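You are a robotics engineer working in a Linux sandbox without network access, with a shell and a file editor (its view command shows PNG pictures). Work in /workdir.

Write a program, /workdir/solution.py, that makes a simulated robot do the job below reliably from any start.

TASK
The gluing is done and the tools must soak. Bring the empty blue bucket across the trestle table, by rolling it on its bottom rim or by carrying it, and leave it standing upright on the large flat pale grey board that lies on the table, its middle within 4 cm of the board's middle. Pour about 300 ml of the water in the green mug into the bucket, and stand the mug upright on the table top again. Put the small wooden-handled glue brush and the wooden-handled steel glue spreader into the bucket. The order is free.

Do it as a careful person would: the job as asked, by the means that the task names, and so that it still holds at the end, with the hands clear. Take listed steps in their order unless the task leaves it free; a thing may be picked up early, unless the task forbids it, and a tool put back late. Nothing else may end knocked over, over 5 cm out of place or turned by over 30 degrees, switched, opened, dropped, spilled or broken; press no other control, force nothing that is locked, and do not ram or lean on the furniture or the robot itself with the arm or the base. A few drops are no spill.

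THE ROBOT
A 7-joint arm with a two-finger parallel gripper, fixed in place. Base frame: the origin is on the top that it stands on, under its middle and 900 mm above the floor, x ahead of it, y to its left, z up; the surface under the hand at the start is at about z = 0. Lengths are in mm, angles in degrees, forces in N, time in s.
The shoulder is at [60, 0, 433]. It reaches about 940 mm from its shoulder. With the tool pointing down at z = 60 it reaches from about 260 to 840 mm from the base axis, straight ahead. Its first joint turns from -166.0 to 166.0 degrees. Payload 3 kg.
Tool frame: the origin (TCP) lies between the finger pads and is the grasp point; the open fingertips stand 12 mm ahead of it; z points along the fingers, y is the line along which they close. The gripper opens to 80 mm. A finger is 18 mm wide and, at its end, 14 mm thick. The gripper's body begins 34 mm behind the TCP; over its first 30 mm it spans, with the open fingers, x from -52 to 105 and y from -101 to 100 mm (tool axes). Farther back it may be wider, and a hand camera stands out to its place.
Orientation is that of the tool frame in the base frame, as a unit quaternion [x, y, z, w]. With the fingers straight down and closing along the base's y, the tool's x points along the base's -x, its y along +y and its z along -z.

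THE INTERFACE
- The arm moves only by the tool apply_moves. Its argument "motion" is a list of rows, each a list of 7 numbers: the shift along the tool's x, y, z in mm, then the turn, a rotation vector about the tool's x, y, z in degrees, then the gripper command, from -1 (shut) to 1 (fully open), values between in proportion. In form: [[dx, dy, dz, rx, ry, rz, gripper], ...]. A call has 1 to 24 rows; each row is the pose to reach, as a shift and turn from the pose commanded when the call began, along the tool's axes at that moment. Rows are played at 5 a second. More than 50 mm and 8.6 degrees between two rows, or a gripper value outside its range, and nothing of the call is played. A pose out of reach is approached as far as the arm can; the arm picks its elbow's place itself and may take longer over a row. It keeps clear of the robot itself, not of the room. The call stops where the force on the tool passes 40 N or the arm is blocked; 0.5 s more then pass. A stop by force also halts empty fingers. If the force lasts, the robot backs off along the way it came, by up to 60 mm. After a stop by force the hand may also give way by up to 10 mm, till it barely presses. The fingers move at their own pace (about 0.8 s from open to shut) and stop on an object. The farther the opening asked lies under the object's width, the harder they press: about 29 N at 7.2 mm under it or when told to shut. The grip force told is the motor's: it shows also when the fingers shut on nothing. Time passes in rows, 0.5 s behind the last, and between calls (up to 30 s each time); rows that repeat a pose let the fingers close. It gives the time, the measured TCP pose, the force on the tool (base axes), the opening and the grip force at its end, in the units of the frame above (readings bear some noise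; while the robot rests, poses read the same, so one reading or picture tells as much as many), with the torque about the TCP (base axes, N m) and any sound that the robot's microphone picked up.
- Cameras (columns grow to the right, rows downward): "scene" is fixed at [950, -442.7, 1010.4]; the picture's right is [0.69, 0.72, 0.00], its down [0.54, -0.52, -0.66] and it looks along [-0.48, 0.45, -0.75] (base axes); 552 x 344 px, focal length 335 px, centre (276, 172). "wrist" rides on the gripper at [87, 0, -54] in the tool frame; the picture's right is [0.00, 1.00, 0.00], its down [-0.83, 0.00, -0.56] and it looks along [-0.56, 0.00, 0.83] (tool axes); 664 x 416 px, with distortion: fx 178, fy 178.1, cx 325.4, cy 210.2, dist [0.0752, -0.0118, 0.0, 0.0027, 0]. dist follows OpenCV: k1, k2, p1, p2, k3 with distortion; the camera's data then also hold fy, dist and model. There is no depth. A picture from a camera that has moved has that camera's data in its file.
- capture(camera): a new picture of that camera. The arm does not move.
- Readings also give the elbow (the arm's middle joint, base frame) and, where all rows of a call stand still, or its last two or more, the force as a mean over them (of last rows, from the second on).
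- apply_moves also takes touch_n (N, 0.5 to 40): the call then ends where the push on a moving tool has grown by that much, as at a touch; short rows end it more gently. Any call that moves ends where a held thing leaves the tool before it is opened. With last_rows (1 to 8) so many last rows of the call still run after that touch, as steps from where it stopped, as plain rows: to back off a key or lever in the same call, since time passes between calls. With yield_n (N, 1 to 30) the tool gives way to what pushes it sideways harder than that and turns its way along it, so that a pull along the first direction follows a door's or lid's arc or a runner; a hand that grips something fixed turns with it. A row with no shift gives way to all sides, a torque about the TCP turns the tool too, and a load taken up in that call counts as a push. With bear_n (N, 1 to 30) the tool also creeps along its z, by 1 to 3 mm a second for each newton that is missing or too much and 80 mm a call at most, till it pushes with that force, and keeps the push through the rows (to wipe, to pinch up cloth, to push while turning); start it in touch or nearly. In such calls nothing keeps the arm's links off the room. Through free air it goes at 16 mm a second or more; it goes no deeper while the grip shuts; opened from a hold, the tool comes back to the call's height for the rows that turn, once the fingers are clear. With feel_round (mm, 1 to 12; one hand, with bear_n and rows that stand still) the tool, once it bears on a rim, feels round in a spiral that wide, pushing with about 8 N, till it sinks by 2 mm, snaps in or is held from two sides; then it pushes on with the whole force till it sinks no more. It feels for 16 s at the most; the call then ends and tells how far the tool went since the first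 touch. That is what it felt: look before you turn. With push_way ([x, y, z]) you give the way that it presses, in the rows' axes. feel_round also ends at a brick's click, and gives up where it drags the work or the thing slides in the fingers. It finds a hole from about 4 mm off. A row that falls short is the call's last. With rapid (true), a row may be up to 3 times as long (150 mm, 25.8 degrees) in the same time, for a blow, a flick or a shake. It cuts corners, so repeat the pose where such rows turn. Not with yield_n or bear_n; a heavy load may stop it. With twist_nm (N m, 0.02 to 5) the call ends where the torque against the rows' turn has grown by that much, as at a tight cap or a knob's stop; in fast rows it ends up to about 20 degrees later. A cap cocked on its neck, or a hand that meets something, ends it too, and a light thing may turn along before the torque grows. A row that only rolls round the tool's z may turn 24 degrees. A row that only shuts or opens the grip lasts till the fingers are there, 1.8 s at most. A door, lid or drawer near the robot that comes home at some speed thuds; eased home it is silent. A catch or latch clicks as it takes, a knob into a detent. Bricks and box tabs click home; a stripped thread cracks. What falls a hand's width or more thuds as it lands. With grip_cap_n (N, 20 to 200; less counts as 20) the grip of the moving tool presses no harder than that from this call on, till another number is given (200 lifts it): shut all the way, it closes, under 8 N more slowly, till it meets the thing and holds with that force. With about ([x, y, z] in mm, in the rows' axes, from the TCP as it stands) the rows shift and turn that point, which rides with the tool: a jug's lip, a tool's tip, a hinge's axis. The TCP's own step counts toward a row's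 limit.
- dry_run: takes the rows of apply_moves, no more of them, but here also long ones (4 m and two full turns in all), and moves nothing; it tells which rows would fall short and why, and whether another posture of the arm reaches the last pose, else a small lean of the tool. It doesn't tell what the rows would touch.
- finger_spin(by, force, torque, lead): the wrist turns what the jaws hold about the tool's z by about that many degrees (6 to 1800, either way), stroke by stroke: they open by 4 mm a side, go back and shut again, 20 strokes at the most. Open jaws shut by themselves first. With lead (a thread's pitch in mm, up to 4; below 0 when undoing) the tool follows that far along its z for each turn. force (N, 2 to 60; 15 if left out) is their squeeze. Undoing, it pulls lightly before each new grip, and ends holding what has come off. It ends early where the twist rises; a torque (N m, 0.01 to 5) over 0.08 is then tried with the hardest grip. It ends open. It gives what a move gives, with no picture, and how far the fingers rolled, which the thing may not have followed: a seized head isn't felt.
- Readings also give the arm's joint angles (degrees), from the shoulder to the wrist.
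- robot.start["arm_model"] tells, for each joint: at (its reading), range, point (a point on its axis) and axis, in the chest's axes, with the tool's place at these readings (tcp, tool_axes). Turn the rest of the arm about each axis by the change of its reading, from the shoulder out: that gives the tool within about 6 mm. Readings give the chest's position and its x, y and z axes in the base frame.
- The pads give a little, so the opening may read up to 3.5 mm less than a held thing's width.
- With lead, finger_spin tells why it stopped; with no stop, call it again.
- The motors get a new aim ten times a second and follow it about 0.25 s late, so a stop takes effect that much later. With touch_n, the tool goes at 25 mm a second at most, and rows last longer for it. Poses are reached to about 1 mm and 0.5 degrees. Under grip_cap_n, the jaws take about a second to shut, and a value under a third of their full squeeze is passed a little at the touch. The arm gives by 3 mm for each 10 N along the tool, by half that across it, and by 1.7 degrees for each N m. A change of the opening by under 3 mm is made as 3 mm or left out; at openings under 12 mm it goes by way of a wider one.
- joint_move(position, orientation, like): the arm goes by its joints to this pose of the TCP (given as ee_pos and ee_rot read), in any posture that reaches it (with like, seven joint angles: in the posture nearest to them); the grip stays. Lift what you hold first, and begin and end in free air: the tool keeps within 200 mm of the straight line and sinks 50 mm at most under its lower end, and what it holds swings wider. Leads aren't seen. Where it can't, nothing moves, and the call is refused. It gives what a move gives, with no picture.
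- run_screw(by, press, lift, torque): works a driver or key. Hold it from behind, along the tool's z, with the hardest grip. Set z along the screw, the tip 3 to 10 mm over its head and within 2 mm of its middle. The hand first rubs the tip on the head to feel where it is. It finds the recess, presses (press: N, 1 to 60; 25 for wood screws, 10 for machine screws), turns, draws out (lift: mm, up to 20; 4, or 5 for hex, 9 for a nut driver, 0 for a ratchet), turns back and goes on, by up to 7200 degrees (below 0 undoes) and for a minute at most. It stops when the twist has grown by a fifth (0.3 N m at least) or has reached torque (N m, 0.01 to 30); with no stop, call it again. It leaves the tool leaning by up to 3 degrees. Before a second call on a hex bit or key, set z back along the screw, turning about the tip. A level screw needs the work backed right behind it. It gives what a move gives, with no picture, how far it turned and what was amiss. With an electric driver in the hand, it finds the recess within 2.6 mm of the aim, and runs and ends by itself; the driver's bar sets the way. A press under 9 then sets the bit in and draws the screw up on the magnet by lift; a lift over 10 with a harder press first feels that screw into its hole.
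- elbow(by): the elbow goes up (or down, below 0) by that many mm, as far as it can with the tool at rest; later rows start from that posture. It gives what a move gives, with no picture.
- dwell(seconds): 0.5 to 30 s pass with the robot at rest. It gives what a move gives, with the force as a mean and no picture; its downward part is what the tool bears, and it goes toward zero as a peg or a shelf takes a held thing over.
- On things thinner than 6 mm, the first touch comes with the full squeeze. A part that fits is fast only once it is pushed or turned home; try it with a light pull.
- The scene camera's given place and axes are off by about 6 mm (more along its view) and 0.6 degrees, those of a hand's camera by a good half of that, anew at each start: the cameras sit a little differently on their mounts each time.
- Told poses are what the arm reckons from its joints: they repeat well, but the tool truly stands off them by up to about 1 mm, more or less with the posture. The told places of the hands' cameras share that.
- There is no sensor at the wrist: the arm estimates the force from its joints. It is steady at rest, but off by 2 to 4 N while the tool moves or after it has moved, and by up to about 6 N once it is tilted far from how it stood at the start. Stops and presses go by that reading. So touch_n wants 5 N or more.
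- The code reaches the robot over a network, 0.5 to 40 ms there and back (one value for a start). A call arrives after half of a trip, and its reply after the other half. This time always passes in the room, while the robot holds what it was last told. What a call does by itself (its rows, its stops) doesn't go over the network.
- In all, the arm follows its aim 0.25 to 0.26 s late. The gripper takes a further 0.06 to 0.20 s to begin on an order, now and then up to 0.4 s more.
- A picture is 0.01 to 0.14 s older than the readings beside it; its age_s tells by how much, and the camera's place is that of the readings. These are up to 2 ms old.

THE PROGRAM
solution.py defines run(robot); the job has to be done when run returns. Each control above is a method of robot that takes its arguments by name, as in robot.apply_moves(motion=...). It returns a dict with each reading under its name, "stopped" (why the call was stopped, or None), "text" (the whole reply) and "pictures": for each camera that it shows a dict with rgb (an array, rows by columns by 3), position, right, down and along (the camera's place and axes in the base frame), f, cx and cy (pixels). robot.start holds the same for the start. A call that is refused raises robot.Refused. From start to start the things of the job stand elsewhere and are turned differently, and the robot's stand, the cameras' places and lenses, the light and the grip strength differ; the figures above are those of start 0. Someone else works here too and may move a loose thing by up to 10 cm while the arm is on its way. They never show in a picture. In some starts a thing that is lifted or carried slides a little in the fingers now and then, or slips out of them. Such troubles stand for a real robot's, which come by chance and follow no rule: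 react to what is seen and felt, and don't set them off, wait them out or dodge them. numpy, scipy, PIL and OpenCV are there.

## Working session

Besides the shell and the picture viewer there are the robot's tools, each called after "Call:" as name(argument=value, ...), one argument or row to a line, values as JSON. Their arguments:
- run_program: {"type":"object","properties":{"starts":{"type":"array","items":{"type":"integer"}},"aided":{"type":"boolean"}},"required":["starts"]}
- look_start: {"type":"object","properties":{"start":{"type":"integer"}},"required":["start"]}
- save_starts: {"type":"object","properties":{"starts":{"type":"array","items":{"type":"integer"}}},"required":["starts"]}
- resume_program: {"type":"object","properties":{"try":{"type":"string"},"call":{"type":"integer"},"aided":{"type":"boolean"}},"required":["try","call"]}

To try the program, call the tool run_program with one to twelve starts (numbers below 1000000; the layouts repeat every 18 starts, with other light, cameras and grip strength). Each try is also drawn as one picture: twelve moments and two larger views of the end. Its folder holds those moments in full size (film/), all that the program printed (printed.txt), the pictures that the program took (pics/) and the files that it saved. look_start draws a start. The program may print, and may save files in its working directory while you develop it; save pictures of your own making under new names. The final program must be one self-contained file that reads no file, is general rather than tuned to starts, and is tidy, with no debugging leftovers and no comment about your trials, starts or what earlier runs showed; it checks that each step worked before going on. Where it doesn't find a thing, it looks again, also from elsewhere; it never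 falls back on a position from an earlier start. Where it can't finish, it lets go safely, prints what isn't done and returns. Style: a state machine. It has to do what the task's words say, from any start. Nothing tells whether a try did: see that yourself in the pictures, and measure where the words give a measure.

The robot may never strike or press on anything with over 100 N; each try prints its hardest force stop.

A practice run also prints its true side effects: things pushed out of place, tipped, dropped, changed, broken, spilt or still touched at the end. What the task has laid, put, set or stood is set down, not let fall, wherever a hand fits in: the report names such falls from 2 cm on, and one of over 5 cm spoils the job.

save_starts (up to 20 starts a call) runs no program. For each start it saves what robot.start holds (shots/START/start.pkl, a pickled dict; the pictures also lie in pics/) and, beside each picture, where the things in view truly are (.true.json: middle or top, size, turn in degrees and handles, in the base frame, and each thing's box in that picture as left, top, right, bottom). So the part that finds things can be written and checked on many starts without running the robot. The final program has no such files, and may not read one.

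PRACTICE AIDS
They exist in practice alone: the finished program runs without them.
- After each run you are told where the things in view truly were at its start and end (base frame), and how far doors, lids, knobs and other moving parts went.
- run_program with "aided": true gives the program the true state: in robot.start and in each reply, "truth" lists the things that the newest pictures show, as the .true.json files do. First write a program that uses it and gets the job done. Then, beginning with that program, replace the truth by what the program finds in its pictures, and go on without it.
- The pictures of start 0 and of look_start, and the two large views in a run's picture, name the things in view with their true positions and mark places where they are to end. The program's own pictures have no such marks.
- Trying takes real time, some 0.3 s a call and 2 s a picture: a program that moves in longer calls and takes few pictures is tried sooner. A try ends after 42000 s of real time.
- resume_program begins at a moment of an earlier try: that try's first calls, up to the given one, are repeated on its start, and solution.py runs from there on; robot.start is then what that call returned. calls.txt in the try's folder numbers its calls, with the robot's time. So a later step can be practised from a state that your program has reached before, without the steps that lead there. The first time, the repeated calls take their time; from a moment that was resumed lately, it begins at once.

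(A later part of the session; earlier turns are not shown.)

```bash
cd /workdir; cat src/c_round.py src/d_mug.py src/e_board.py
```

```text
# ---------------------------------------------------------------- round things

Round = namedtuple("Round", "name colour least height top_radius foot_radius coloured_from")
BUCKET = Round("bucket", "blue", 0.08, 250.0, 121.5, 100.0, 0.0)
MUG = Round("mug", "green", 0.15, 120.0, 49.6, 43.0, 0.0)
JAR = Round("jar", "yellow", 0.22, 208.0, 58.0, 58.0, 208.0)
WORK_AREA = (np.array([350.0, 0.0, 0.0]), 800)
RING = heading(np.arange(0, 360, 4))


def in_reach(points):
    """Which of these places lie in the sector that the arm works in."""
    return (span(points) > 200) & (span(points) < 1100) & (points[..., 0] > -0.4 * span(points))


def coloured(view, thing):
    """1 where the picture has the thing's colour (holes filled), 0 where it hasn't, NaN where it can't tell."""
    measure = getattr(view, thing.colour)
    mask = ndimage.binary_fill_holes(ndimage.binary_closing(measure > thing.least, iterations=2))
    hidden = np.isnan(measure) | (((view.blue > BUCKET.least) | (view.green > MUG.least)) & ~mask)
    return np.where(hidden, np.nan, mask).astype(np.float32)


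def find_round(views, thing):
    """Where an upright round thing stands: the place at which all of its level slices have its colour."""
    grid = Grid(*WORK_AREA, 5)
    masks = [coloured(view, thing) for view in views]

    def fill(height, radius):
        layers = np.array([view.sample(mask, grid.at(height)) for view, mask in zip(views, masks)])
        disc = grid.disc(radius)
        seen = correlate(np.isfinite(layers).sum(0), disc)
        return correlate(np.nansum(layers, 0), disc) / np.maximum(seen, 0.6 * disc.sum())

    fills = [fill(height, np.interp(height, (0, thing.height), (thing.foot_radius, thing.top_radius)))
             for height in np.linspace(thing.coloured_from, thing.height, 3)]
    stands_out = fill(thing.height, 1.7 * thing.top_radius) < 0.8
    score = np.mean(fills, 0) * (np.min(fills, 0) > 0.55) * stands_out * in_reach(grid.points)
    if score.max() < 0.75:
        return None
    labels = ndimage.label(score > score.max() - 0.015)[0]
    return grid.points[labels == labels[peak(score)]].mean(0)


def edge_pixels(view, image, middle, radius, width):
    """Pixels at which the image falls most steeply on lines that cross a level circle outward."""
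    radii = np.linspace(radius - width, radius + width, 61)
    points = middle + RING[:, None] * radii[:, None]
    values = view.sample(image, points)
    fall = -ndimage.gaussian_filter1d(values, min(4.0, 30 / width), axis=1, order=1, mode="nearest")
    whole = np.isfinite(fall).all(1)
    best = np.argmax(np.nan_to_num(fall), 1)
    strength = np.nan_to_num(fall).max(1)
    if whole.sum() < 10:
        return np.zeros((0, 2))
    keep = whole & (best > 1) & (best < len(radii) - 2) & (strength > 0.25 * np.median(strength[whole]))
    return view.project(points[np.arange(len(RING)), best][keep])


def circle_misses(view, pixels, middle, radius):
    return np.linalg.norm(view.on_plane(pixels, middle[2]) - middle, axis=1) - radius


def trace_rim(view, thing, foot):
    """The rim's middle and outer edge in a picture from above it, or None where no such rim shows near that foot."""
    middle = foot + UP * thing.height
    radius = thing.top_radius
    image = np.minimum(getattr(view, thing.colour), 2 * thing.least)
    for width in (0.25, 0.1, 0.06):
        pixels = edge_pixels(view, image, middle, radius, width * thing.top_radius)
        if len(pixels) < 35:
            return None
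        fit = least_squares(lambda x: circle_misses(view, pixels, at_height(x, middle[2]), x[2]),
                            [middle[0], middle[1], radius], loss="cauchy", f_scale=0.01 * thing.top_radius)
        middle, radius = at_height(fit.x, middle[2]), fit.x[2]
    fits = np.abs(fit.fun) < 0.03 * thing.top_radius
    if fits.sum() < 35 or abs(radius / thing.top_radius - 1) > 0.12:
        return None
    return middle, pixels[fits]


def fit_mount(views, rims, middle):
    """The hand camera's error on its mount and the bucket's middle, from its rim seen with the hand turned about."""
    spread = np.array([3.0, 3.0, 6.0, 0.35, 0.35, 0.35])

    def misses(x):
        rim = at_height(x[6:], middle[2])
        parts = [circle_misses(view.mounted(x[:6]), pixels, rim, BUCKET.top_radius)
                 for view, pixels in zip(views, rims)]
        return np.concatenate(parts + [x[:6] / spread * 2.0])

    return least_squares(misses, np.r_[np.zeros(6), middle[:2]], loss="soft_l1", f_scale=2.0).x[:6]


class Outline:
    """A round thing's patch in one picture, to be held against the outline that it would have in a given pose."""

    def __init__(self, view, thing):
        mask = coloured(view, thing)[::5, ::5]
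        labels, count = ndimage.label(mask == 1)
        areas = np.bincount(labels.ravel(), minlength=count + 2) * (np.arange(count + 2) > 0)
        known = np.isfinite(mask)
        self.patch = (areas[labels] > 0.15 * areas.max())[known]
        self.rays = view.rays(view.pixels[::5, ::5][known])
        self.origin, self.thing = view.origin, thing

    def overlap(self, feet, axes):
        """For each pose, the share that patch and outline have in common."""
        thing, eye = self.thing, self.origin - feet
        taper = (thing.top_radius - thing.foot_radius) / thing.height
        eye_height, rise = (eye * axes).sum(1, keepdims=True), axes @ self.rays.T + 1e-9
        eye_radius = thing.foot_radius + taper * eye_height
        a = (self.rays ** 2).sum(1) - rise ** 2 * (1 + taper ** 2)
        b = eye @ self.rays.T - rise * (eye_height + taper * eye_radius)
        c = (eye ** 2).sum(1, keepdims=True) - eye_height ** 2 - eye_radius ** 2
        ends = -eye_height / rise, (thing.height - eye_height) / rise
        near, far = np.maximum(np.minimum(*ends), 0), np.maximum(*ends)
        inside = (far > near) & np.any([(a * t + 2 * b) * t + c < 0 for t in (near, far, np.clip(-b / a, near, far))], 0)
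        return (inside & self.patch).sum(1) / np.maximum((inside | self.patch).sum(1), 1)


def stands_at(view, thing, foot, within):
    """Whether the picture shows the thing upright with its foot this near to the given place."""
    outline = Outline(view, thing)

    def overlap(shifts):
        return outline.overlap(foot + np.pad(shifts, ((0, 0), (0, 1))), np.tile(UP, (len(shifts), 1)))

    fit, shift = climb(overlap, np.zeros(2), (within, within), 2)
    return fit > 0.7 and span(shift) < within


def hang_in_hand(view, thing, foot):
    """How a thing hangs from a pinch on its wall, against its foot's place in the hand's axes when it was gripped.

    Gives the fit, how far it has slid out, how far it has swung round the pads and how far it tilts across them.
    """
    outline, hand = Outline(view, thing), view.hand

    def overlap(guesses):
        swings = hand.axes @ Rotation.from_euler("xy", guesses[:, [2, 1]], degrees=True).as_matrix()
        feet = hand.place + (swings @ (foot + UP * guesses[:, :1])[..., None])[..., 0]
        return outline.overlap(feet, -swings[..., 2])

    fit, found = climb(overlap, np.array([6.0, 0.0, 0.0]), (6, 6, 6), 3)
    return fit, *found


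# ---------------------------------------------------------------- the mug and its water

MUG_FLOOR = 3.0


def mug_bore(height):
    """The mug's inner radius at this height over its foot."""
    return 46.6 - 0.057 * (MUG.height - height)


def water_held(level, tilt=0.0):
    """Millilitres under a water surface that meets the wall at this height on the side to which the mug tilts."""
    heights = np.linspace(MUG_FLOOR, level, 200)
    bore = mug_bore(heights)
    shore = np.clip((mug_bore(level) - (level - heights) / np.tan(np.radians(max(tilt, 1e-3)))) / bore, -1, 1)
    areas = bore ** 2 * (np.arccos(shore) - shore * np.sqrt(1 - shore ** 2))
    return float(areas.mean() * (level - MUG_FLOOR) / 1000)


def handle_bearing(views, foot):
    """The way in which the mug's handle points, or None."""
    points = foot + UP * 100 + RING[:, None] * np.array([62.0, 70.0, 78.0])[:, None]
    shown = np.hstack([view.sample(view.green, points) for view in views])
    share = (shown > MUG.least).sum(1) / np.maximum(np.isfinite(shown).sum(1), 3)
    share = ndimage.gaussian_filter1d(share, 1.5, mode="wrap")
    return bearing(RING[np.argmax(share)]) if share.max() > 0.3 else None


def water_in_mug(view, rim, pixels):
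    """Millilitres in the mug, from how much smaller the water's edge shows than the rim in a picture from above."""
    rim = least_squares(lambda x: circle_misses(view, pixels, x, MUG.top_radius), rim, loss="soft_l1", f_scale=0.5).x
    levels = np.arange(MUG_FLOOR, MUG.height - 10, 0.5)[:, None, None]
    middles = rim + UP * (levels - MUG.height)
    outside, inside = (view.sample(view.green, middles + RING * (mug_bore(levels) + gap)) for gap in (1.2, -1.2))
    contrast = ndimage.gaussian_filter1d(np.nan_to_num(outside - inside).mean(1), 2)
    return water_held(levels[np.argmax(contrast), 0, 0]) if contrast.max() > 0.04 else None


# ---------------------------------------------------------------- the board

BOARD_SIZE = (250.0, 360.0)
BOARD_TOP = 8.0
Board = namedtuple("Board", "middle yaw")


def pale_surface(view):
    """The picture's lightness where it shows something pale and plain in colour, NaN elsewhere."""
    other = (view.blue > BUCKET.least) | (view.green > MUG.least) | (view.warm > 0.25)
    other |= view.light < np.nanpercentile(view.light, 75) - 0.9
    return np.where(ndimage.binary_dilation(other, iterations=2), np.nan, view.light).astype(np.float32)


def side_evidence(layers, length):
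    """For each cell, how clearly an edge of this length (in cells) runs through it along the columns, from 0 to 1."""
    piece = np.ones((length // 5, 1)) / (length // 5)
    edge = seen = 0
    for layer in layers:
        slope = np.gradient(layer, axis=1)
        known = correlate(np.isfinite(slope), piece) > 0.99
        step = ndimage.maximum_filter1d(np.abs(correlate(np.nan_to_num(slope), piece)), 3, axis=1)
        edge, seen = edge + known * step ** 2 / (step ** 2 + 0.012 ** 2), seen + known
    whole = np.ones((length - len(piece), 1)) / (length - len(piece))
    return correlate(edge, whole), correlate(seen, whole)


def find_board(views, middle=WORK_AREA[0], reach=WORK_AREA[1]):
    """The board's pose, or None: a rectangle of its size with edges all round and none inside."""
    grid = Grid(middle, reach, 4)
    flats = [view.sample(pale_surface(view), grid.at(BOARD_TOP / 2)) for view in views]
    size = len(grid.points)
    width, length = (int(round(side / grid.cell / 2)) for side in BOARD_SIZE)
    best, board = 0.45, None
    for yaw in range(0, 180, 2):
        warp = cv2.getRotationMatrix2D((size // 2, size // 2), yaw, 1.0)
        layers = [cv2.warpAffine(flat, warp, (size, size), borderValue=np.nan) for flat in flats]
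        long_edge, long_seen = side_evidence(layers, 2 * length)
        short_edge, short_seen = (part.T for part in side_evidence([layer.T for layer in layers], 2 * width))
        long_side, short_side = (long_edge + 0.1) / (long_seen + 0.3), (short_edge + 0.1) / (short_seen + 0.3)
        sides = [np.roll(long_side, width, 1), np.roll(long_side, -width, 1),
                 np.roll(short_side, length, 0), np.roll(short_side, -length, 0)]
        inner = cv2.blur(long_side, (2 * width - 12, 1)) + cv2.blur(short_side, (1, 2 * length - 12))
        score = np.prod(sides, 0) ** 0.25 - inner / 2
        if score.max() > best:
            row, column = peak(score)
            offset = turn(UP, yaw) @ np.array([column - size // 2, row - size // 2, 0.0]) * grid.cell
            best, board = score.max(), Board(at_height(middle + offset, BOARD_TOP), yaw)
    return board


def board_gap(board, places):
    """How far these places lie outside the board's edge."""
    outside = np.abs((places - board.middle) @ turn(UP, board.yaw))[..., :2] - np.array(BOARD_SIZE) / 2
    return outside.max(-1)
```

```bash
cd /workdir; cat src/f_tools.py src/g_arm.py
```

```text
# ---------------------------------------------------------------- the two tools

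WOOD, STEEL = 0.22, -0.07


class Tool:
    """A tool's flat outline: stations run from its middle toward the handle's end."""

    def __init__(self, name, length, thickness, parts, end_station, stations):
        self.name, self.length, self.thickness = name, length, thickness
        self.end_station, self.stations = end_station, stations
        along, across = np.meshgrid(np.arange(-length / 2 - 14, length / 2 + 15, 4), np.arange(-28, 29, 4))
        warmth = np.zeros(along.shape)
        for colour, places, widths in parts:
            inside = np.minimum(np.interp(along, places, widths) / 2 - np.abs(across),
                                np.minimum(along - places[0], places[-1] - along))
            warmth += colour * np.clip(0.5 + inside / 6, 0, 1)
        self.along, self.across, self.warmth = along.ravel(), across.ravel(), warmth.ravel()

    def match(self, views, middles, axes, sides, stride=1):
        """How well the pictures show the tool in each of these poses: 1 is perfect, 0 no better than nothing."""
        along, across, model = self.along[::stride], self.across[::stride], self.warmth[::stride]
        points = middles[:, None] + along[:, None] * axes[:, None] + across[:, None] * sides[:, None]
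        explained = total = shown = 0
        for view in views:
            warm = view.sample(view.tool_warmth, points)
            seen = np.isfinite(warm)
            count = np.maximum(seen.sum(1, keepdims=True), 1)
            error = np.nan_to_num(warm - model)
            expected = seen * (model - (seen * model).sum(1, keepdims=True) / count)
            error = seen * (error - error.sum(1, keepdims=True) / count)
            total += (expected ** 2).sum(1)
            explained += (expected ** 2 - error ** 2).sum(1)
            shown = np.maximum(shown, seen @ (model > WOOD / 2).astype(float) / (model > WOOD / 2).sum())
        return explained / (total + 1e-6) * np.minimum(1, shown / 0.8)


BRUSH = Tool("glue brush", 200.0, 15.0,
             [(WOOD, (-95, -33), (29, 30)), (STEEL, (-33, -1), (30, 30)),
              (WOOD, (-1, 28, 50, 70, 101), (27, 19, 29, 26, 12))], 78.0, (5, 52, -18, 75, -48))
SPREADER = Tool("glue spreader", 210.0, 18.0,
                [(STEEL, (-105, -4), (70, 34)), (WOOD, (-4, 106), (32, 32))], 85.0, (35, 18, 55, 80))
Lying = namedtuple("Lying", "middle yaw")


def tool_guesses(views, tool, handles):
    """The tool's best poses with its handle at one of these places, each with its fit."""
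    def score(poses, stride=1):
        middles = np.column_stack([poses[:, :2], np.full(len(poses), 0.65 * tool.thickness)])
        return tool.match(views, middles, heading(poses[:, 2]), heading(poses[:, 2] + 90), stride)

    rough = []
    for yaw in range(0, 360, 10):
        poses = np.column_stack([(handles - 55 * heading(yaw))[:, :2], np.full(len(handles), yaw)])
        scores = score(poses, 4)
        rough.append((scores.max(), poses[np.argmax(scores)]))
    for _, pose in sorted(rough, key=lambda guess: -guess[0])[:5]:
        fit, pose = climb(score, pose, (3, 3, 3), 3)
        yield fit, tool, Lying(at_height(pose, 0), pose[2])


def find_tools(views, tools, least, middle=WORK_AREA[0], reach=WORK_AREA[1]):
    """How each of these tools lies, as far as the pictures show it; one handle is never taken for two tools."""
    grid = Grid(middle, reach, 8)
    layers = np.array([view.sample(view.tool_warmth, grid.at(10)) for view in views])
    wooden = ((layers > 0.55 * WOOD) & (layers < 1.6 * WOOD)).sum(0) > 0.4 * np.maximum(np.isfinite(layers).sum(0), 1)
    handles = grid.points[ndimage.binary_opening(wooden, np.ones((2, 2))) & in_reach(grid.points)][:2500]
    if not len(handles):
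        return {}
    found = {}
    guesses = [guess for tool in tools for guess in tool_guesses(views, tool, handles)]
    for fit, tool, lying in sorted(guesses, key=lambda guess: -guess[0]):
        if fit > least and tool not in found and all(apart(lying, other) > 20 for other in found.values()):
            found[tool] = lying
    return found


def apart(one, other):
    """How near the middle lines of two lying tools come."""
    stations = np.linspace(-90, 90, 13)[:, None]
    first, second = (lying.middle + stations * heading(lying.yaw) for lying in (one, other))
    return np.linalg.norm(first[:, None] - second, axis=2).min()


def tool_in_hand(view, tool, station, slant):
    """The fit, the tip's place in the hand's axes and the slant from the fingers' line of a tool held by its end."""
    hand = view.hand

    def in_hand(guesses):
        slants = np.radians(guesses[:, :1])
        forward = np.hstack([np.sin(slants), 0 * slants, np.cos(slants)])
        return forward * guesses[:, 1:2] + np.cross(forward, [0, -1, 0]) * guesses[:, 2:], forward

    def score(guesses):
        middles, forward = in_hand(guesses)
        sides = np.tile(hand.axes[:, 1], (len(guesses), 1))
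        return tool.match([view], hand.place + middles @ hand.axes.T, -forward @ hand.axes.T, sides)

    fit, found = max((climb(score, np.array([slant - drop, station, 0.0]), (5, 6, 4), 3) for drop in (0, 22, 44)),
                     key=lambda result: result[0])
    middle, forward = (part[0] for part in in_hand(found[None]))
    return fit, middle + forward * tool.length / 2, found[0]


class Clutter:
    """Where on the table's plane something lies, or no picture shows what is there."""

    def __init__(self, views):
        self.grid = Grid(*WORK_AREA, 3)
        busy = seen = 0
        for view in views:
            light, warm = (view.sample(image, self.grid.at(4)) for image in (view.light, view.warm))
            known = ndimage.binary_erosion(np.isfinite(light), iterations=3)
            light = np.nan_to_num(light)
            contrast = ndimage.maximum_filter(light, 5) - ndimage.minimum_filter(light, 5)
            odd = (contrast > 0.25) | (np.abs(warm - 0.02) > 0.11) | (light < np.nanpercentile(view.light, 75) - 0.8)
            busy, seen = busy + (odd & known), seen + known
        self.taken = ndimage.binary_opening(busy > np.minimum(0.5 * seen, 1.5) - (seen == 0), np.ones((2, 2)))
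        self.distance = None
        self.leave_out([])

    def leave_out(self, discs):
        """Count these discs (middle, radius) as bare from now on."""
        for middle, radius in discs:
            self.taken &= span(self.grid.points - middle) > radius
        self.distance = ndimage.distance_transform_edt(~self.taken) * self.grid.cell

    def room(self, places):
        return self.grid.read(self.distance, places)


# ---------------------------------------------------------------- planning

Post = namedtuple("Post", "place radius height")
Option = namedtuple("Option", "poses bonus detail", defaults=(0.0, None))
Plan = namedtuple("Plan", "poses posture detail")
ROBOT_POSTS = [Post(np.array([-25.0, 40.0, 0.0]), 178, 102), Post(np.array([100.0, 170.0, 0.0]), 67, 102),
               Post(np.array([100.0, -90.0, 0.0]), 66, 102)]
HAND_BALLS = np.array([[0, y, z, 28] for y in (-78, -39, 0, 39, 78) for z in (-58, -85)]
                      + [[0, 0, -130, 52], [0, 0, -190, 55], [0, 0, -240, 52], [87, 0, -62, 30], [-32, 0, -75, 28]],
                      float)


def gap(places, post):
    """How far these places are from an upright cylinder."""
    return np.hypot(np.maximum(0, span(places - post.place) - post.radius), np.maximum(0, places[..., 2] - post.height))


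class Planner:
    """The arm's geometry, worked on many postures at once, to choose among ways of doing a step."""
    EASY = np.array([0.0, 0.0, 0.0, 110.0, 0.0, 70.0, -45.0])
    PULL = np.array([0.1, 0.1, 1.0, 0.1, 0.3, 0.1, 0.05])
    STRAIGHT_ELBOW = 30.0

    def __init__(self, start):
        model = start["arm_model"]
        chest = np.array(start["chest position"], float)
        self.at = np.array(model["at"], float)
        self.low, self.high = np.array(model["range"], float).T
        self.low[3] = max(self.low[3], self.STRAIGHT_ELBOW)
        self.point = np.array(model["point"], float) + chest
        self.axis = np.array([unit(axis) for axis in model["axis"]])
        self.tcp = np.array(model["tcp"], float) + chest
        self.tool = Rotation.from_matrix(np.array(model["tool_axes"], float).T).as_matrix()

    def forward(self, postures):
        """The TCP's places, the hand's axes, and each joint's point and axis."""
        angles = np.radians(postures - self.at)[..., None, None]
        rotation, shift = np.tile(np.eye(3), (len(postures), 1, 1)), np.zeros((len(postures), 3))
        points, axes = [], []
        for joint, (point, axis) in enumerate(zip(self.point, self.axis)):
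            points.append(rotation @ point + shift)
            axes.append(rotation @ axis)
            skew, angle = np.cross(np.eye(3), axis), angles[:, joint]
            rotation = rotation @ (np.eye(3) + np.sin(angle) * skew + (1 - np.cos(angle)) * (skew @ skew))
            shift = points[-1] - rotation @ point
        return rotation @ self.tcp + shift, rotation @ self.tool, np.stack(points, 1), np.stack(axes, 1)

    def solve(self, postures, places, turns, rounds, ease):
        """Postures near the given ones that reach the poses, and by how much they miss them."""
        for left in range(rounds, -1, -1):
            tcp, hand, points, axes = self.forward(postures)
            error = np.hstack([(places - tcp) / 300, Rotation.from_matrix(turns @ hand.transpose(0, 2, 1)).as_rotvec()])
            size = np.linalg.norm(error, axis=1)
            if not left:
                break
            error *= np.minimum(1, 0.4 / (size + 1e-9))[:, None]
            rates = np.concatenate([np.cross(axes, tcp[:, None] - points) / 300, axes], 2)
            jacobian = rates.transpose(0, 2, 1)
            inverse = rates @ np.linalg.inv(jacobian @ rates + 1e-3 * np.eye(6))
            wish = self.PULL * (self.EASY - postures)
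            wish += 3 * (np.maximum(0, self.low + 25 - postures) - np.maximum(0, postures - self.high + 25))
            wish = np.radians(wish)[..., None] * ease * (left > 3)
            step = wish + inverse @ (error[..., None] - jacobian @ wish)
            postures = np.clip(postures + np.degrees(step[..., 0]), self.low, self.high)
        return postures, size * 300

    def seeds(self, places, turns):
        """Elbow-up postures from which to solve for these poses."""
        postures = np.tile([0.0, 15.0, 0.0, 110.0, 0.0, 55.0, 0.0], (len(places), 1))
        postures[:, 0] = np.degrees(np.arctan2(places[:, 1], places[:, 0]))
        rest = self.forward(postures)[1].transpose(0, 2, 1) @ turns
        roll = np.degrees(np.arctan2(rest[:, 1, 0] - rest[:, 0, 1], rest[:, 0, 0] + rest[:, 1, 1]))
        middle = (self.low[6] + self.high[6]) / 2
        postures[:, 6] = np.clip(middle + wrap(roll - middle), self.low[6], self.high[6])
        return postures

    def clearance(self, postures, posts):
        """How far the forearm, the wrist and the hand keep from the posts."""
        tcp, hand, points, axes = self.forward(postures)
        elbow, wrist = points[:, 3], points[:, 4]
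        arm = [elbow + (wrist - elbow) * part for part in (0, 0.25, 0.5, 0.75, 1)]
        arm += [wrist + axes[:, 5] * 70, wrist - axes[:, 5] * 70]
        balls = np.concatenate([np.stack(arm, 1), tcp[:, None] + HAND_BALLS[:, :3] @ hand.transpose(0, 2, 1)], 1)
        radii = np.r_[80, 80, 80, 80, 65, 55, 55, HAND_BALLS[:, 3]]
        return np.min([(gap(balls, post) - radii).min(1) for post in posts], 0)

    def rank(self, options, posts):
        """Plans for those options whose poses the arm can follow with room to spare, the best first."""
        if not options:
            return []
        places, turns = (np.array([[pose[k] for pose in option.poses] for option in options]) for k in (0, 1))
        first, miss = self.solve(self.seeds(places[:, 0], turns[:, 0]), places[:, 0], turns[:, 0], 40, 0.1)
        postures, margin, clear = first, 25.0, 40.0
        for k in range(places.shape[1]):
            before = postures
            postures, missed = self.solve(postures, places[:, k], turns[:, k], 10, 0.03)
            miss = np.maximum(miss, missed)
            margin = np.minimum(margin, np.minimum(postures - self.low, self.high - postures).min(1))
            for between in ((before + postures) / 2, postures):
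                clear = np.minimum(clear, self.clearance(between, posts))
        score = margin + clear - 0.05 * np.abs(first[:, 4]) + [option.bonus for option in options]
        good = (miss < 2) & (margin > 7) & (clear > 12)
        return [Plan(options[k].poses, first[k], options[k].detail) for k in np.argsort(-score) if good[k]]

    def choose(self, options, posts, aim):
        plans = self.rank(options, posts)
        if not plans:
            raise Setback(f"there is no safe way to {aim}")
        return plans[0]


# ---------------------------------------------------------------- moving

CAMERA = np.array([87.0, 0.0, -54.0])
TRAVEL_HEIGHT = 400.0


class Arm:
    """The robot's controls in terms of base-frame poses, with each move checked."""

    def __init__(self, robot):
        self.robot = robot
        self.mount = None
        self.pose = self.width = None
        self._note(robot.start)
        self.command = float(np.clip(self.width / 40 - 1, -1, 1))

    def _note(self, reply):
        self.pose = Pose(np.array(reply["ee_pos"], float), Rotation.from_quat(reply["ee_rot"]).as_matrix())
        self.width = reply["gripper_width"]
        return reply.get("stopped")

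    def _play(self, poses, step, step_turn, **settings):
        """Move through the poses in rows of at most this size; gives the reason for a stop, if there was one."""
        rows, last = [], self.pose
        for pose in poses:
            size = max(np.linalg.norm(pose.place - last.place) / step,
                       np.linalg.norm(turn_between(last.axes, pose.axes)) / step_turn)
            rows += straight(last, pose, max(1, int(np.ceil(size))))
            last = pose
        for first in range(0, len(rows), 24):
            motion = [[*(row.place - self.pose.place) @ self.pose.axes, *turn_between(self.pose.axes, row.axes),
                       self.command] for row in rows[first:first + 24]]
            stopped = self._note(self.robot.apply_moves(motion=np.array(motion).tolist(), **settings))
            if stopped:
                return stopped
            self._check_arrival(rows[first:first + 24][-1])
        return None

    def _check_arrival(self, pose):
        if (np.linalg.norm(pose.place - self.pose.place) > 15
                or np.linalg.norm(turn_between(self.pose.axes, pose.axes)) > 7):
            raise Setback("the arm fell short of its aim")

    def move(self, *poses, step=30.0, step_turn=6.0):
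        stopped = self._play(poses, step, step_turn)
        if stopped:
            raise Setback(stopped)

    def feel(self, pose, force, step=5.0):
        """Move gently toward the pose until something pushes back with this force; gives the way left to go."""
        stopped = self._play([pose], step, 2.0, touch_n=force)
        if stopped and "as was asked" not in stopped:
            raise Setback(stopped)
        return float(np.linalg.norm(pose.place - self.pose.place)) if stopped else 0.0

    def reach(self, pose, within):
        """Feel the way to a pose that should be free."""
        if self.feel(pose, 8) > within and self.feel(pose, 8) > within:
            raise Setback("something is in the hand's way")

    def rise(self, height=TRAVEL_HEIGHT):
        if self.pose.place[2] < height - 10:
            self.move(raised(self.pose, min(80.0, height - self.pose.place[2])), overhead(self.pose, height))

    def fly(self, plan, height=TRAVEL_HEIGHT):
        """Go up, and over the things by the joints to the plan's first pose."""
        pose = plan.poses[0]
        self.rise(height)
        stopped = self._note(self.robot.joint_move(
            position=pose.place.tolist(), orientation=Rotation.from_matrix(pose.axes).as_quat().tolist(),
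            like=plan.posture.tolist()))
        if stopped:
            raise Setback(stopped)
        self._check_arrival(pose)

    def jaws(self, opening):
        self.command = opening / 40 - 1
        self._note(self.robot.apply_moves(motion=[[0, 0, 0, 0, 0, 0, self.command]] * (3 if opening else 5)))

    def wait(self, seconds):
        self._note(self.robot.dwell(seconds=seconds))

    def look(self):
        view = View(self.robot.capture(camera="wrist")["pictures"]["wrist"], self.pose, self.width)
        return view if self.mount is None else view.mounted(self.mount)

    def look_from_afar(self):
        return View(self.robot.capture(camera="scene")["pictures"]["scene"])


def camera_at(place, yaw, lean):
    """The hand's pose that puts its camera at this place."""
    axes = pointing(yaw, lean)
    return Pose(place - axes @ CAMERA, axes)
```

```bash
cd /workdir; cat src/h_grips.py; sed -n 1,330p src/i_job.py
```

```text
# ---------------------------------------------------------------- grips and poses

PINCH = {BUCKET: (117.0, 18.0), MUG: (48.0, 26.0)}  # the pads' distance from the axis and depth under the rim
OPENING = {BUCKET: 50.0, MUG: 36.0, BRUSH: 46.0, SPREADER: 46.0}
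WIDTHS = {BUCKET: (1.0, 16.0), MUG: (1.0, 9.0), BRUSH: (14.0, 34.0), SPREADER: (24.0, 34.0)}
MUG_HANG = 3.3  # the pads line up with the mug's tapered wall, which tilts it by this much
END_LEAN = 36.0  # the farthest that the hand can lean back over a handle's end without touching the table
FINGERTIPS = np.array([[x, y, 12.0] for x in (-9, 9) for y in (-37, 37)])
HAND_CORNERS = np.array([[x, side * y, -34.0] for x, y in ((-52, 30), (-22, 101), (22, 101), (105, 25))
                         for side in (-1, 0, 1)])
ToolGrip = namedtuple("ToolGrip", "station flip lean roll")


def wall_pinch(thing, foot, angle, side):
    """The hand upright, pinching a round thing's wall at this bearing from its axis."""
    radius, depth = PINCH[thing]
    return Pose(foot + heading(angle) * radius + UP * (thing.height - depth), pointing(angle + side))


def pouring(bucket, way, side, tilt):
    """The hand's pose that tilts the mug toward this bearing, with its lip over the bucket's middle."""
    radius, depth = PINCH[MUG]
    rise = 25 + MUG.height * np.cos(np.radians(tilt)) + 45 * max(0.0, 1 - tilt / 30)
    lip = bucket + heading(way) * 10 + UP * (BUCKET.height + rise)
    tipped = turn(heading(way + 90), tilt)
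    return Pose(lip - tipped @ (heading(way) * (radius + MUG.top_radius) + UP * depth),
                tipped @ pointing(way + 180 + side))


def tilt_that_leaves(water):
    """The mug's tilt at which it holds just this much."""
    tilts = np.arange(86.0, 0.0, -1.0)
    return float(np.interp(water, [water_held(MUG.height, tilt) for tilt in tilts], tilts))


def end_grip(tool):
    return ToolGrip(tool.end_station, 0, -END_LEAN, 0)


def tool_pinch(lying, grip):
    """The hand astride a lying tool, with its fingertips just over the table."""
    axes = turn(heading(lying.yaw), grip.roll) @ pointing(lying.yaw + grip.flip, grip.lean)
    height = 2 - (FINGERTIPS @ axes[2]).min()
    return Pose(at_height(lying.middle + heading(lying.yaw) * grip.station, height), axes)


def hand_room(clutter, pose, under):
    """How far the parts of the hand that are lower than this keep from what lies on the table."""
    parts = pose.place + np.vstack([FINGERTIPS, HAND_CORNERS]) @ pose.axes.T
    return float(clutter.room(parts[parts[:, 2] < under]).min())


def approach(pose):
    return [overhead(pose, 450), *straight(overhead(pose, 450), raised(pose, 130), 2), pose]


def lowering(bucket, yaw, tip, slant):
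    """The hand centred in the bucket with the tool's tip on its floor, the tool leaning slightly toward yaw."""
    lean = slant - 6
    axes = pointing(yaw, lean)
    return Pose(bucket + heading(yaw) * 62 * np.sin(np.radians(lean)) + UP * (3 - (axes @ tip)[2]), axes)


# ---------------------------------------------------------------- the job

POUR = 300.0
Held = namedtuple("Held", "thing plan grip")


class Job:
    """A state machine: each state is a method that does one step, checks it and returns the next state."""

    def __init__(self, robot):
        self.refused = robot.Refused
        self.arm, self.planner = Arm(robot), Planner(robot.start)
        self.views, self.clutter = [], None
        self.bucket = self.board = self.mug = self.mug_handle = self.jar = None
        self.bucket_home = self.table = None
        self.bucket_placed = False
        self.pinched_at = []
        self.first_water = self.water = self.last_tilt = None
        self.clinging = 27.0
        self.lying, self.soaking, self.ferried, self.blocked = {}, {}, set(), []
        self.held, self.opening = None, 80.0
        self.visits = Counter()

    def run(self):
        state = self.survey
        while state is not None:
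            self.visits[state.__name__] += 1
            try:
                state = state()
            except (Setback, self.refused) as trouble:
                print(f"Setback in {state.__name__}: {trouble}")
                self.visits["setbacks"] += 1
                state = self.recover
            if state is not None and (self.visits["setbacks"] > 9 or self.visits[state.__name__] > 20):
                state = self.give_up

    # ---- what is known

    def posts(self, without=None):
        posts = list(ROBOT_POSTS)
        if self.bucket is not None and without is not BUCKET:
            posts.append(Post(self.bucket, BUCKET.top_radius, self.bucket[2] + BUCKET.height))
        if self.mug is not None and without is not MUG:
            posts.append(Post(self.mug, 53, MUG.height))
            handle = (self.mug, 95) if self.mug_handle is None else (self.mug + heading(self.mug_handle) * 70, 25)
            posts.append(Post(*handle, 108))
        if self.jar is not None:
            posts.append(Post(self.jar, 85, JAR.height))
        return posts

    def poured(self):
        return 0.0 if self.first_water is None else self.first_water - self.water

    def needs_water(self):
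        return self.first_water is None or (self.poured() < POUR - 30 and self.water > 30)

    def tools_left(self):
        return [tool for tool in (BRUSH, SPREADER) if tool not in self.soaking]

    def on_table(self, places):
        """How far these places lie inside the area spanned by things that stood on the table."""
        return -(places[..., :2] @ self.table[:, :2].T + self.table[:, 2]).max(-1)

    def free_places(self, room):
        places = Grid(*WORK_AREA, 30).points.reshape(-1, 3)
        return places[(self.clutter.room(places) > room) & (self.on_table(places) > 55)
                      & (board_gap(self.board, places) > 90) & (span(places) > 300) & (span(places) < 680)]

    # ---- looking

    def go_and_look(self, poses, aim, height=TRAVEL_HEIGHT):
        self.arm.fly(self.planner.choose([Option([pose]) for pose in poses], self.posts(), aim), height)
        return self.arm.look()

    def sweep(self, radius, height, bearings):
        """Pictures of the table from these bearings, taken from the nearer end on."""
        bearings = sorted(bearings, reverse=bearing(self.arm.pose.place) > np.mean(bearings))
        return [self.go_and_look([camera_at(at_height(heading(angle) * radius, height), angle, -17)], "look round")
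                for angle in bearings]

    def search(self, find, name):
        """What the finder makes of the latest pictures, or else of new ones from other places."""
        found = find(self.views)
        for radius, height in ((600, 520), (380, 700)):
            if found is None:
                found = find(self.sweep(radius, height, range(-75, 100, 34)))
        if found is None:
            raise Setback(f"the {name} is nowhere to be seen")
        return found

    def rim_of(self, thing, view, foot):
        seen = find_round([view], thing)
        rim = None if seen is None or span(seen - foot) > 45 else trace_rim(view, thing, at_height(seen, foot[2]))
        if rim is None:
            raise Setback(f"the {thing.name} no longer stands where it was")
        return rim

    # ---- gripping and letting go

    def close_on(self, thing, plan, grip):
        self.arm.reach(grip, 4)
        self.arm.jaws(0)
        least, most = WIDTHS[thing]
        if not least < self.arm.width < most:
            raise Setback(f"the fingers missed the {thing.name}")
        self.held = Held(thing, plan, grip)

    def open_for(self, thing):
        self.opening = OPENING[thing]
        self.arm.jaws(self.opening)

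    def pinch_wall(self, thing, foot, plan):
        grip = plan.poses[1]
        self.arm.fly(plan)
        self.open_for(thing)
        self.arm.move(raised(grip, 90))
        if not stands_at(self.arm.look(), thing, foot, 10):
            raise Setback(f"the {thing.name} no longer stands where it was")
        self.arm.move(raised(grip, 50))
        self.close_on(thing, plan, grip)

    def check_hang(self, foot, most_slide, most_swing):
        """Make sure that the round thing in the hand still hangs as it was gripped; gives the picture."""
        thing, grip, view = self.held.thing, self.held.grip, self.arm.look()
        fit, slide, swung, _ = hang_in_hand(view, thing, (foot - grip.place) @ grip.axes)
        if self.arm.width < WIDTHS[thing][0] or fit < 0.6:
            raise Setback(f"the {thing.name} isn't in the hand")
        if slide > most_slide or abs(swung) > most_swing:
            raise Setback(f"the {thing.name} has slid in the fingers")
        return view

    def set_down(self, pose, highest=50.0):
        """Lower what the hand holds until the table bears it, open the fingers and draw them out."""
        beyond, force = (10, 12 if self.held.thing is BUCKET else 9) if self.held.thing in PINCH else (1.5, 8)
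        if self.arm.pose.place[2] > pose.place[2] + 70:
            self.arm.move(raised(pose, 65), step=15, step_turn=3)
        end = raised(pose, -beyond)
        if all(self.arm.feel(end, force, step=3) > beyond + most for most in (20, highest)):
            raise Setback(f"something is under the {self.held.thing.name}")
        self.held = None
        self.arm.jaws(self.opening)
        self.arm.move(raised(self.arm.pose, 70), step=15)

    def put_back(self):
        thing, plan, grip = self.held
        if span(self.arm.pose.place - grip.place) > 30:
            if thing in PINCH:
                height = max(self.arm.pose.place[2], plan.poses[2].place[2])
                level = Pose(at_height(self.arm.pose.place, height), pointing(bearing(self.arm.pose.axes[:, 1]) - 90))
                way = swing(level, Pose(at_height(grip.place, height), grip.axes), 12)
                self.arm.move(level, *way, step=15, step_turn=2)
            else:
                self.arm.fly(plan, 520)
                self.arm.move(raised(grip, 130))
        self.set_down(grip, highest=np.inf)

    def let_go(self):
        """Put back what is still in the hand, open the fingers and go up."""
        if self.held is not None and self.arm.width > WIDTHS[self.held.thing][0] / 2:
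            self.put_back()
        self.held = None
        self.arm.jaws(self.opening)
        self.arm.rise()

    # ---- states: finding things

    def survey(self):
        self.arm.rise()
        self.opening = 80.0
        self.arm.jaws(self.opening)
        self.views = self.sweep(500, 620, (-45, 10, 65))
        self.clutter = Clutter(self.views)
        self.bucket = self.search(lambda views: find_round(views, BUCKET), BUCKET.name)
        self.mug = self.search(lambda views: find_round(views, MUG), MUG.name)
        self.mug_handle = handle_bearing(self.views, self.mug) if self.first_water is not None else None
        self.lying = find_tools(self.views, self.tools_left(), 0.45)
        jar = find_round(self.views + [self.arm.look_from_afar()], JAR)
        self.jar = self.jar if jar is None else jar
        if self.board is None:
            self.board = self.search(find_board, "board")
            self.bucket_home = self.bucket
            marks = [np.zeros(3), self.board.middle, *(lying.middle for lying in self.lying.values()),
                     *(self.bucket + RING * BUCKET.foot_radius), *(self.mug + RING * MUG.foot_radius)]
            self.table = ConvexHull(np.array(marks)[:, :2]).equations
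        elif not self.bucket_placed:
            flanks = self.sweep(span(self.board.middle), 620, bearing(self.board.middle) + np.array([-36, 36]))
            self.board = find_board(self.views + flanks, self.board.middle, 400) or self.board
        return self.inspect_bucket

    def inspect_bucket(self):
        foot = at_height(self.bucket, BOARD_TOP if board_gap(self.board, self.bucket) < -40 else 0)

        def look(roll):
            return self.go_and_look([Pose(foot + UP * 420, pointing(bearing(foot) + roll))], "look into the bucket")

        views = [look(roll) for roll in ((-60, 45, 165) if self.arm.mount is None else (20,))]
        rims = [self.rim_of(BUCKET, view, foot) for view in views]
        if self.arm.mount is None:
            mount = fit_mount(views, [pixels for _, pixels in rims], rims[0][0])
            rims = [self.rim_of(BUCKET, view.mounted(mount), foot) for view in views]
            if max(span(rim - rims[0][0]) for rim, _ in rims) > 3:
                raise Setback("the bucket moved while it was being measured")
            self.arm.mount = mount
        self.bucket = at_height(rims[-1][0], foot[2])
        settled = self.bucket_placed or self.visits["carry_bucket"] > 2
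        self.bucket_placed = span(self.bucket - self.board.middle) < (32 if settled else 22)
        if not self.bucket_placed:
            return self.grip_bucket
        if self.needs_water():
            return self.inspect_mug
        return self.grip_tool if self.tools_left() else self.finish

    # ---- states: the bucket

    def grip_bucket(self):
        start, goal, posts = self.bucket, self.board.middle, self.posts(without=BUCKET)
        way = np.array([pose.place for pose in swing(Pose(start, np.eye(3)), Pose(goal, np.eye(3)), 20)])
        near = [post.height for post in posts if span(way - post.place).min() < post.radius + 150]
        lift = 85 + max([40, *near]) * (span(goal - start) > 80)
        options = []
        for angle, side in product(range(0, 360, 20), (90, -90)):
            first, last = (wall_pinch(BUCKET, foot, bearing(foot) + angle, side) for foot in (start, goal))
            swung = np.array([foot + heading(bearing(foot) + angle) * 45 + UP * 90 for foot in (start, goal)])
            room = min(gap(swung, post).min() for post in posts) - 110
            again = any(abs(wrap(bearing(start) + angle - earlier)) < 30 for earlier in self.pinched_at)
            poses = [overhead(first, TRAVEL_HEIGHT), first, raised(first, lift),
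                     *swing(raised(first, lift), raised(last, lift), 6), last]
            options.append(Option(poses, 0.5 * min(room, 40) - 10 * again, bearing(start) + angle))
        plan = self.planner.choose(options, posts, "carry the bucket")
        self.pinched_at.append(plan.detail)
        self.pinch_wall(BUCKET, start, plan)
        return self.carry_bucket

    def carry_bucket(self):
        poses = self.held.plan.poses
        self.arm.move(poses[2], step=10)
        self.check_hang(self.bucket, 20, 20)
        self.arm.move(*poses[3:-1], step=20, step_turn=3)
        self.set_down(poses[-1])
        return self.survey

    # ---- states: the water

    def inspect_mug(self):
        poses = [camera_at(at_height(self.mug, 275), yaw, lean) for yaw in range(0, 360, 30) for lean in (-34, -26)]
        plan = self.planner.choose([Option([overhead(pose, TRAVEL_HEIGHT), pose]) for pose in poses],
                                   self.posts(), "look into the mug")
        self.arm.fly(plan)
        far = self.arm.look()
        self.rim_of(MUG, far, self.mug)
        self.arm.move(plan.poses[1])
        near = self.arm.look()
        rim, pixels = self.rim_of(MUG, near, self.mug)
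        self.mug = at_height(rim, 0)
        self.mug_handle = handle_bearing([far, near], self.mug)
        water = water_in_mug(near, rim, pixels)
        if water is None or self.mug_handle is None:
            raise Setback("the mug's water or handle can't be made out")
        self.water = water
        self.first_water = self.first_water or water
        if self.last_tilt is not None:
            self.clinging = float(np.clip(water - water_held(MUG.height, self.last_tilt), 0, 70))
        return self.grip_mug if self.needs_water() else self.survey

    def grip_mug(self):
        tilt = tilt_that_leaves(self.first_water - POUR - self.clinging)
        options = []
        for angle, side, swivel in product(range(0, 360, 15), (90, -90), range(-90, 91, 30)):
            if 45 < abs(wrap(angle - self.mug_handle)) < 120:
                grip = wall_pinch(MUG, self.mug, angle, side)
                way = angle + 180 + bearing(self.bucket) - bearing(self.mug) + swivel
                over = pouring(self.bucket, way, side, 0)
                top = Pose(at_height(grip.place, over.place[2]), grip.axes)
                poses = [top, grip, top, *swing(top, over, 5),
                         *(pouring(self.bucket, way, side, part * tilt) for part in (0.25, 0.5, 0.75, 1))]
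                options.append(Option(poses, -0.03 * abs(swivel), (way, side, tilt)))
        self.pinch_wall(MUG, self.mug, self.planner.choose(options, self.posts(without=MUG), "pour"))
        return self.pour

    def pour(self):
        poses, (way, side, tilt) = self.held.plan.poses, self.held.plan.detail
        strict = self.visits["pour"] < 4
        limits = (8, 7) if strict else (30, 15)

        def tip(start, end, rate):
            tilts = np.linspace(start, end, int(np.ceil(abs(end - start) / rate * 5)) + 1)[1:]
            self.arm.move(*(pouring(self.bucket, way, side, angle) for angle in tilts))

        self.arm.move(raised(self.held.grip, 50), step=5)
        self.arm.move(raised(self.held.grip, 110), step=12)
        self.check_hang(self.mug, *limits)
        self.arm.move(*poses[2:8], step=15, step_turn=2)
        if not stands_at(self.check_hang(self.mug, *limits), BUCKET, self.bucket, 20):
            raise Setback("the bucket no longer stands where it was")
        brim = max(0.0, tilt_that_leaves(self.water) - MUG_HANG - 5)
        tip(0, brim, 10)
        self.last_tilt = tilt
        tip(brim, tilt - MUG_HANG, 3)
        self.arm.wait(3)
        tip(tilt - MUG_HANG, 0, 10)
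        self.arm.wait(2)
        return self.return_mug

    def return_mug(self):
        """Stand the mug where it was, or, if it was in the way of a tool, on a free place."""
        here, grip = self.arm.pose, self.held.grip
        handles = np.array([lying.middle + heading(lying.yaw) * 50 for lying in self.lying.values()]).reshape(-1, 3)

        def option(foot, swivel, bonus):
            turned = turn(UP, bearing(foot) - bearing(self.mug) + swivel)
            end = Pose(foot + turned @ (grip.place - self.mug), turned @ grip.axes)
            way = swing(here, Pose(at_height(end.place, here.place[2]), end.axes), 6)
            return Option([here, *way, end], bonus, foot)

        plans = []
        if any(span(handles - self.mug) < 210):
            options = [option(foot, swivel, 0.15 * min(span(handles - foot).min(), 300)
                              + 0.15 * min(span(foot - self.bucket_home), 280) - 0.03 * abs(swivel))
                       for foot in self.free_places(100) for swivel in (-40, 0, 40)]
            plans = self.planner.rank(options, self.posts(without=MUG))
        chosen = plans[0] if plans else option(self.mug, 0, 0)
        self.arm.move(*chosen.poses[1:-1], step=15, step_turn=2)
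        self.set_down(chosen.poses[-1])
        self.mug, self.mug_handle = chosen.detail, None
        return self.inspect_mug

    # ---- states: the tools

    def plan_end_grip(self, tool, lying):
```

```bash
cd /workdir; sed -n 328,470p src/i_job.py; cat dev/lib.py dev/data.py; ls dev runs 2>/dev/null; ls
```

```text
    # ---- states: the tools

    def plan_end_grip(self, tool, lying):
        pose = tool_pinch(lying, end_grip(tool))
        if tool not in self.ferried and hand_room(self.clutter, pose, 20) < 8:
            return None
        plans = self.planner.rank([Option(approach(pose), 0, (end_grip(tool), None))], self.posts())
        return plans[0] if plans else None

    def plan_ferry(self, tool, lying):
        """A grip that is within reach now, with a place to lay the tool where its end can then be gripped."""
        options = []
        for rank, flip, lean, roll in product(range(len(tool.stations)), (0, 180), range(-40, 20, 8), (0, -7, 7)):
            grip = ToolGrip(tool.stations[rank], flip, lean, roll)
            pose = tool_pinch(lying, grip)
            if pose.place[2] + (HAND_CORNERS @ pose.axes[2]).min() > 9:
                bonus = 2 * min(hand_room(self.clutter, pose, 20), 10) - 4 * rank - 0.1 * abs(lean) - abs(roll)
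                options.append(Option(approach(pose), bonus, grip))
        layings = []
        for middle, yaw in product(self.free_places(50), range(0, 360, 20)):
            line = middle + heading(yaw) * np.linspace(-100, 100, 7)[:, None]
            if self.on_table(line).min() > 0 and self.clutter.room(line).min() > 45:
                pose = tool_pinch(Lying(middle, yaw), end_grip(tool))
                room = min(self.clutter.room(line).min() - 30, hand_room(self.clutter, pose, 45))
                layings.append(Option(approach(pose), 0.5 * min(room, 50) + 0.2 * min(self.on_table(line).min(), 60),
                                      Lying(middle, yaw)))
        layings = self.planner.rank(sorted(layings, key=lambda option: -option.bonus)[:900], self.posts())[:150]
        for plan in self.planner.rank(options, self.posts())[:8]:
            ways = self.planner.rank([Option(approach(tool_pinch(laying.detail, plan.detail)), -0.1 * rank, laying.detail)
                                      for rank, laying in enumerate(layings)], self.posts())
            if ways:
                return plan._replace(detail=(plan.detail, ways[0]))
        raise Setback(f"there is no safe way to pick up the {tool.name}")

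    def grip_tool(self):
        left = self.tools_left()
        tool = next((tool for tool in left if tool in self.ferried), left[self.visits["setbacks"] // 3 % len(left)])
        if tool not in self.lying:
            self.lying[tool] = self.search(lambda views: find_tools(views, left, 0.5).get(tool), tool.name)
        lying = self.lying[tool]
        self.clutter.leave_out([(lying.middle + heading(lying.yaw) * station, 28) for station in range(-90, 101, 10)])
        plan = self.plan_end_grip(tool, lying) or self.plan_ferry(tool, lying)
        self.arm.fly(plan)
        self.open_for(tool)
        grip = plan.poses[-1]
        for height in (130, 55):
            self.arm.move(raised(grip, height))
            seen = find_tools([self.arm.look()], left, 0.65, lying.middle, 200).get(tool)
            if seen is None or span(seen.middle - lying.middle) > 20 or abs(wrap(seen.yaw - lying.yaw)) > 10:
                raise Setback(f"the {tool.name} no longer lies where it was")
            grip = tool_pinch(seen, plan.detail[0])
        self.arm.move(raised(grip, 30), step=12)
        self.close_on(tool, plan, grip)
        self.arm.move(raised(grip, 130), step=12)
        if self.arm.width < WIDTHS[tool][0]:
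            raise Setback(f"the {tool.name} isn't in the hand")
        return self.soak_tool if plan.detail[1] is None else self.ferry_tool

    def ferry_tool(self):
        tool, way = self.held.thing, self.held.plan.detail[1]
        self.arm.fly(way, 450)
        self.arm.move(way.poses[-2])
        self.set_down(way.poses[-1])
        self.lying[tool] = way.detail
        self.ferried.add(tool)
        return self.grip_tool

    def held_tool(self, view):
        """The held tool's tip and slant."""
        tool = self.held.thing
        fit, tip, slant = tool_in_hand(view, tool, tool.end_station, 90 - END_LEAN)
        if self.arm.width < WIDTHS[tool][0] or fit < 0.4 or not 10 < slant < 63 or np.linalg.norm(tip) < 160:
            raise Setback(f"the {tool.name} has slid in the fingers")
        return tip, slant

    def soak_tool(self):
        tool, foot = self.held.thing, self.bucket
        view = self.go_and_look([Pose(foot + UP * 510, pointing(yaw, -8)) for yaw in range(0, 360, 30)],
                                "look into the bucket", 480)
        rim, _ = self.rim_of(BUCKET, view, foot)
        if span(rim - foot) > 5:
            raise Setback("the bucket no longer stands where it was")
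        tip, slant = self.held_tool(view)
        options = []
        for yaw in range(0, 360, 10):
            low = lowering(foot, yaw, tip, slant)
            bonus = -sum(0.6 * abs(abs(wrap(yaw - other)) - 125) for other in self.soaking.values())
            bonus -= 40 * sum(abs(wrap(yaw - other)) < 35 for other in self.blocked)
            options.append(Option([Pose(at_height(low.place, foot[2] + 510), low.axes), raised(low, 150), low], bonus, yaw))
        plan = self.planner.choose(options, self.posts(without=BUCKET), f"lower the {tool.name} into the bucket")
        self.arm.fly(plan, 500)
        if np.linalg.norm(self.held_tool(self.arm.look())[0] - tip) > 20:
            return self.soak_tool
        self.arm.move(plan.poses[1], step=15)
        end = raised(plan.poses[2], -12)
        if all(self.arm.feel(end, 7) > 12 + most for most in (10, 35)):
            self.blocked.append(plan.detail)
            self.arm.move(plan.poses[0], step=15)
            return self.soak_tool
        self.held = None
        self.arm.jaws(52)
        self.arm.move(plan.poses[1], step=10)
        self.arm.move(plan.poses[0])
        self.soaking[tool] = plan.detail
        self.ferried.discard(tool)
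        return self.survey

    # ---- states: recovering and ending

    def recover(self):
        self.let_go()
        return self.survey

    def give_up(self):
        try:
            self.let_go()
        except (Setback, self.refused) as trouble:
            print(f"Couldn't clear the hand: {trouble}")
        return self.report()

    def finish(self):
        self.arm.rise(520)
        return self.report()

    def report(self):
        undone = [f"the {tool.name} isn't in the bucket" for tool in self.tools_left()]
        if abs(self.poured() - POUR) > 50:
            undone.insert(0, f"about {self.poured():.0f} ml were poured instead of {POUR:.0f}")
        if not self.bucket_placed:
            undone.insert(0, "the bucket isn't on the board's middle")
        print("Not done: " + "; ".join(undone) if undone else
              f"Done: the bucket is {span(self.bucket - self.board.middle):.0f} mm from the board's middle "
              f"and holds about {self.poured():.0f} ml and both tools.")


def run(robot):
    Job(robot).run()
import glob
exec(''.join(open(f).read() for f in sorted(glob.glob('/workdir/src/[a-z]_*.py'))))
from data import *
def V(x): return View(x['pic'],Pose(x['p'],x['R']),x['w'])
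def tc(x,n):
    t=x['T'].get(n)
    if t is None: return None
    c=np.array(t['centre'],float)
    if n=='mug': c=c+heading(t['yaw'])*21.5
    return c
import json, glob, numpy as np
from PIL import Image
np.set_printoptions(suppress=True,precision=2,linewidth=200)
def load(path):
    d=json.load(open(path.replace('.png','.json'))); d['rgb']=np.array(Image.open(path).convert('RGB')); return d
def shots(s):
    run=f'/workdir/runs/007_start{s}'
    S=[json.loads(l[5:]) for l in open(run+'/printed.txt') if l.startswith('SHOT')]
    F=sorted(glob.glob(run+'/pics/*_wrist.png'))[1:]
    for x,f in zip(S,F):
        x['pic']=load(f); x['file']=f; x['p']=np.array(x['p']); x['R']=np.array(x['R']); x['T']={t['name']:t for t in x['truth']}
    return S
def scene(s): return load(f'/workdir/runs/007_start{s}/pics/000_scene.png')
dev:
base.py
common.py
data.py
e1.py
e2.py
e3.py
e4.py
e5.py
e6.py
kin.py
lib.py
load.py
t1.py
t10.py
t2.py
t3.py
t4.py
t5.py
t6.py
t7.py
t8.py
t9.py
view.py

runs:
002_start0
003_start13
004_start13
004_start14
004_start17
004_start2
005_start4
006_start1
006_start2
006_start3
006_start5
006_start6
007_start18
007_start19
007_start20
007_start21
007_start22
007_start23
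007_start24
007_start25
007_start26
dev
pics
runs
shots
solution.py
src
start0
```

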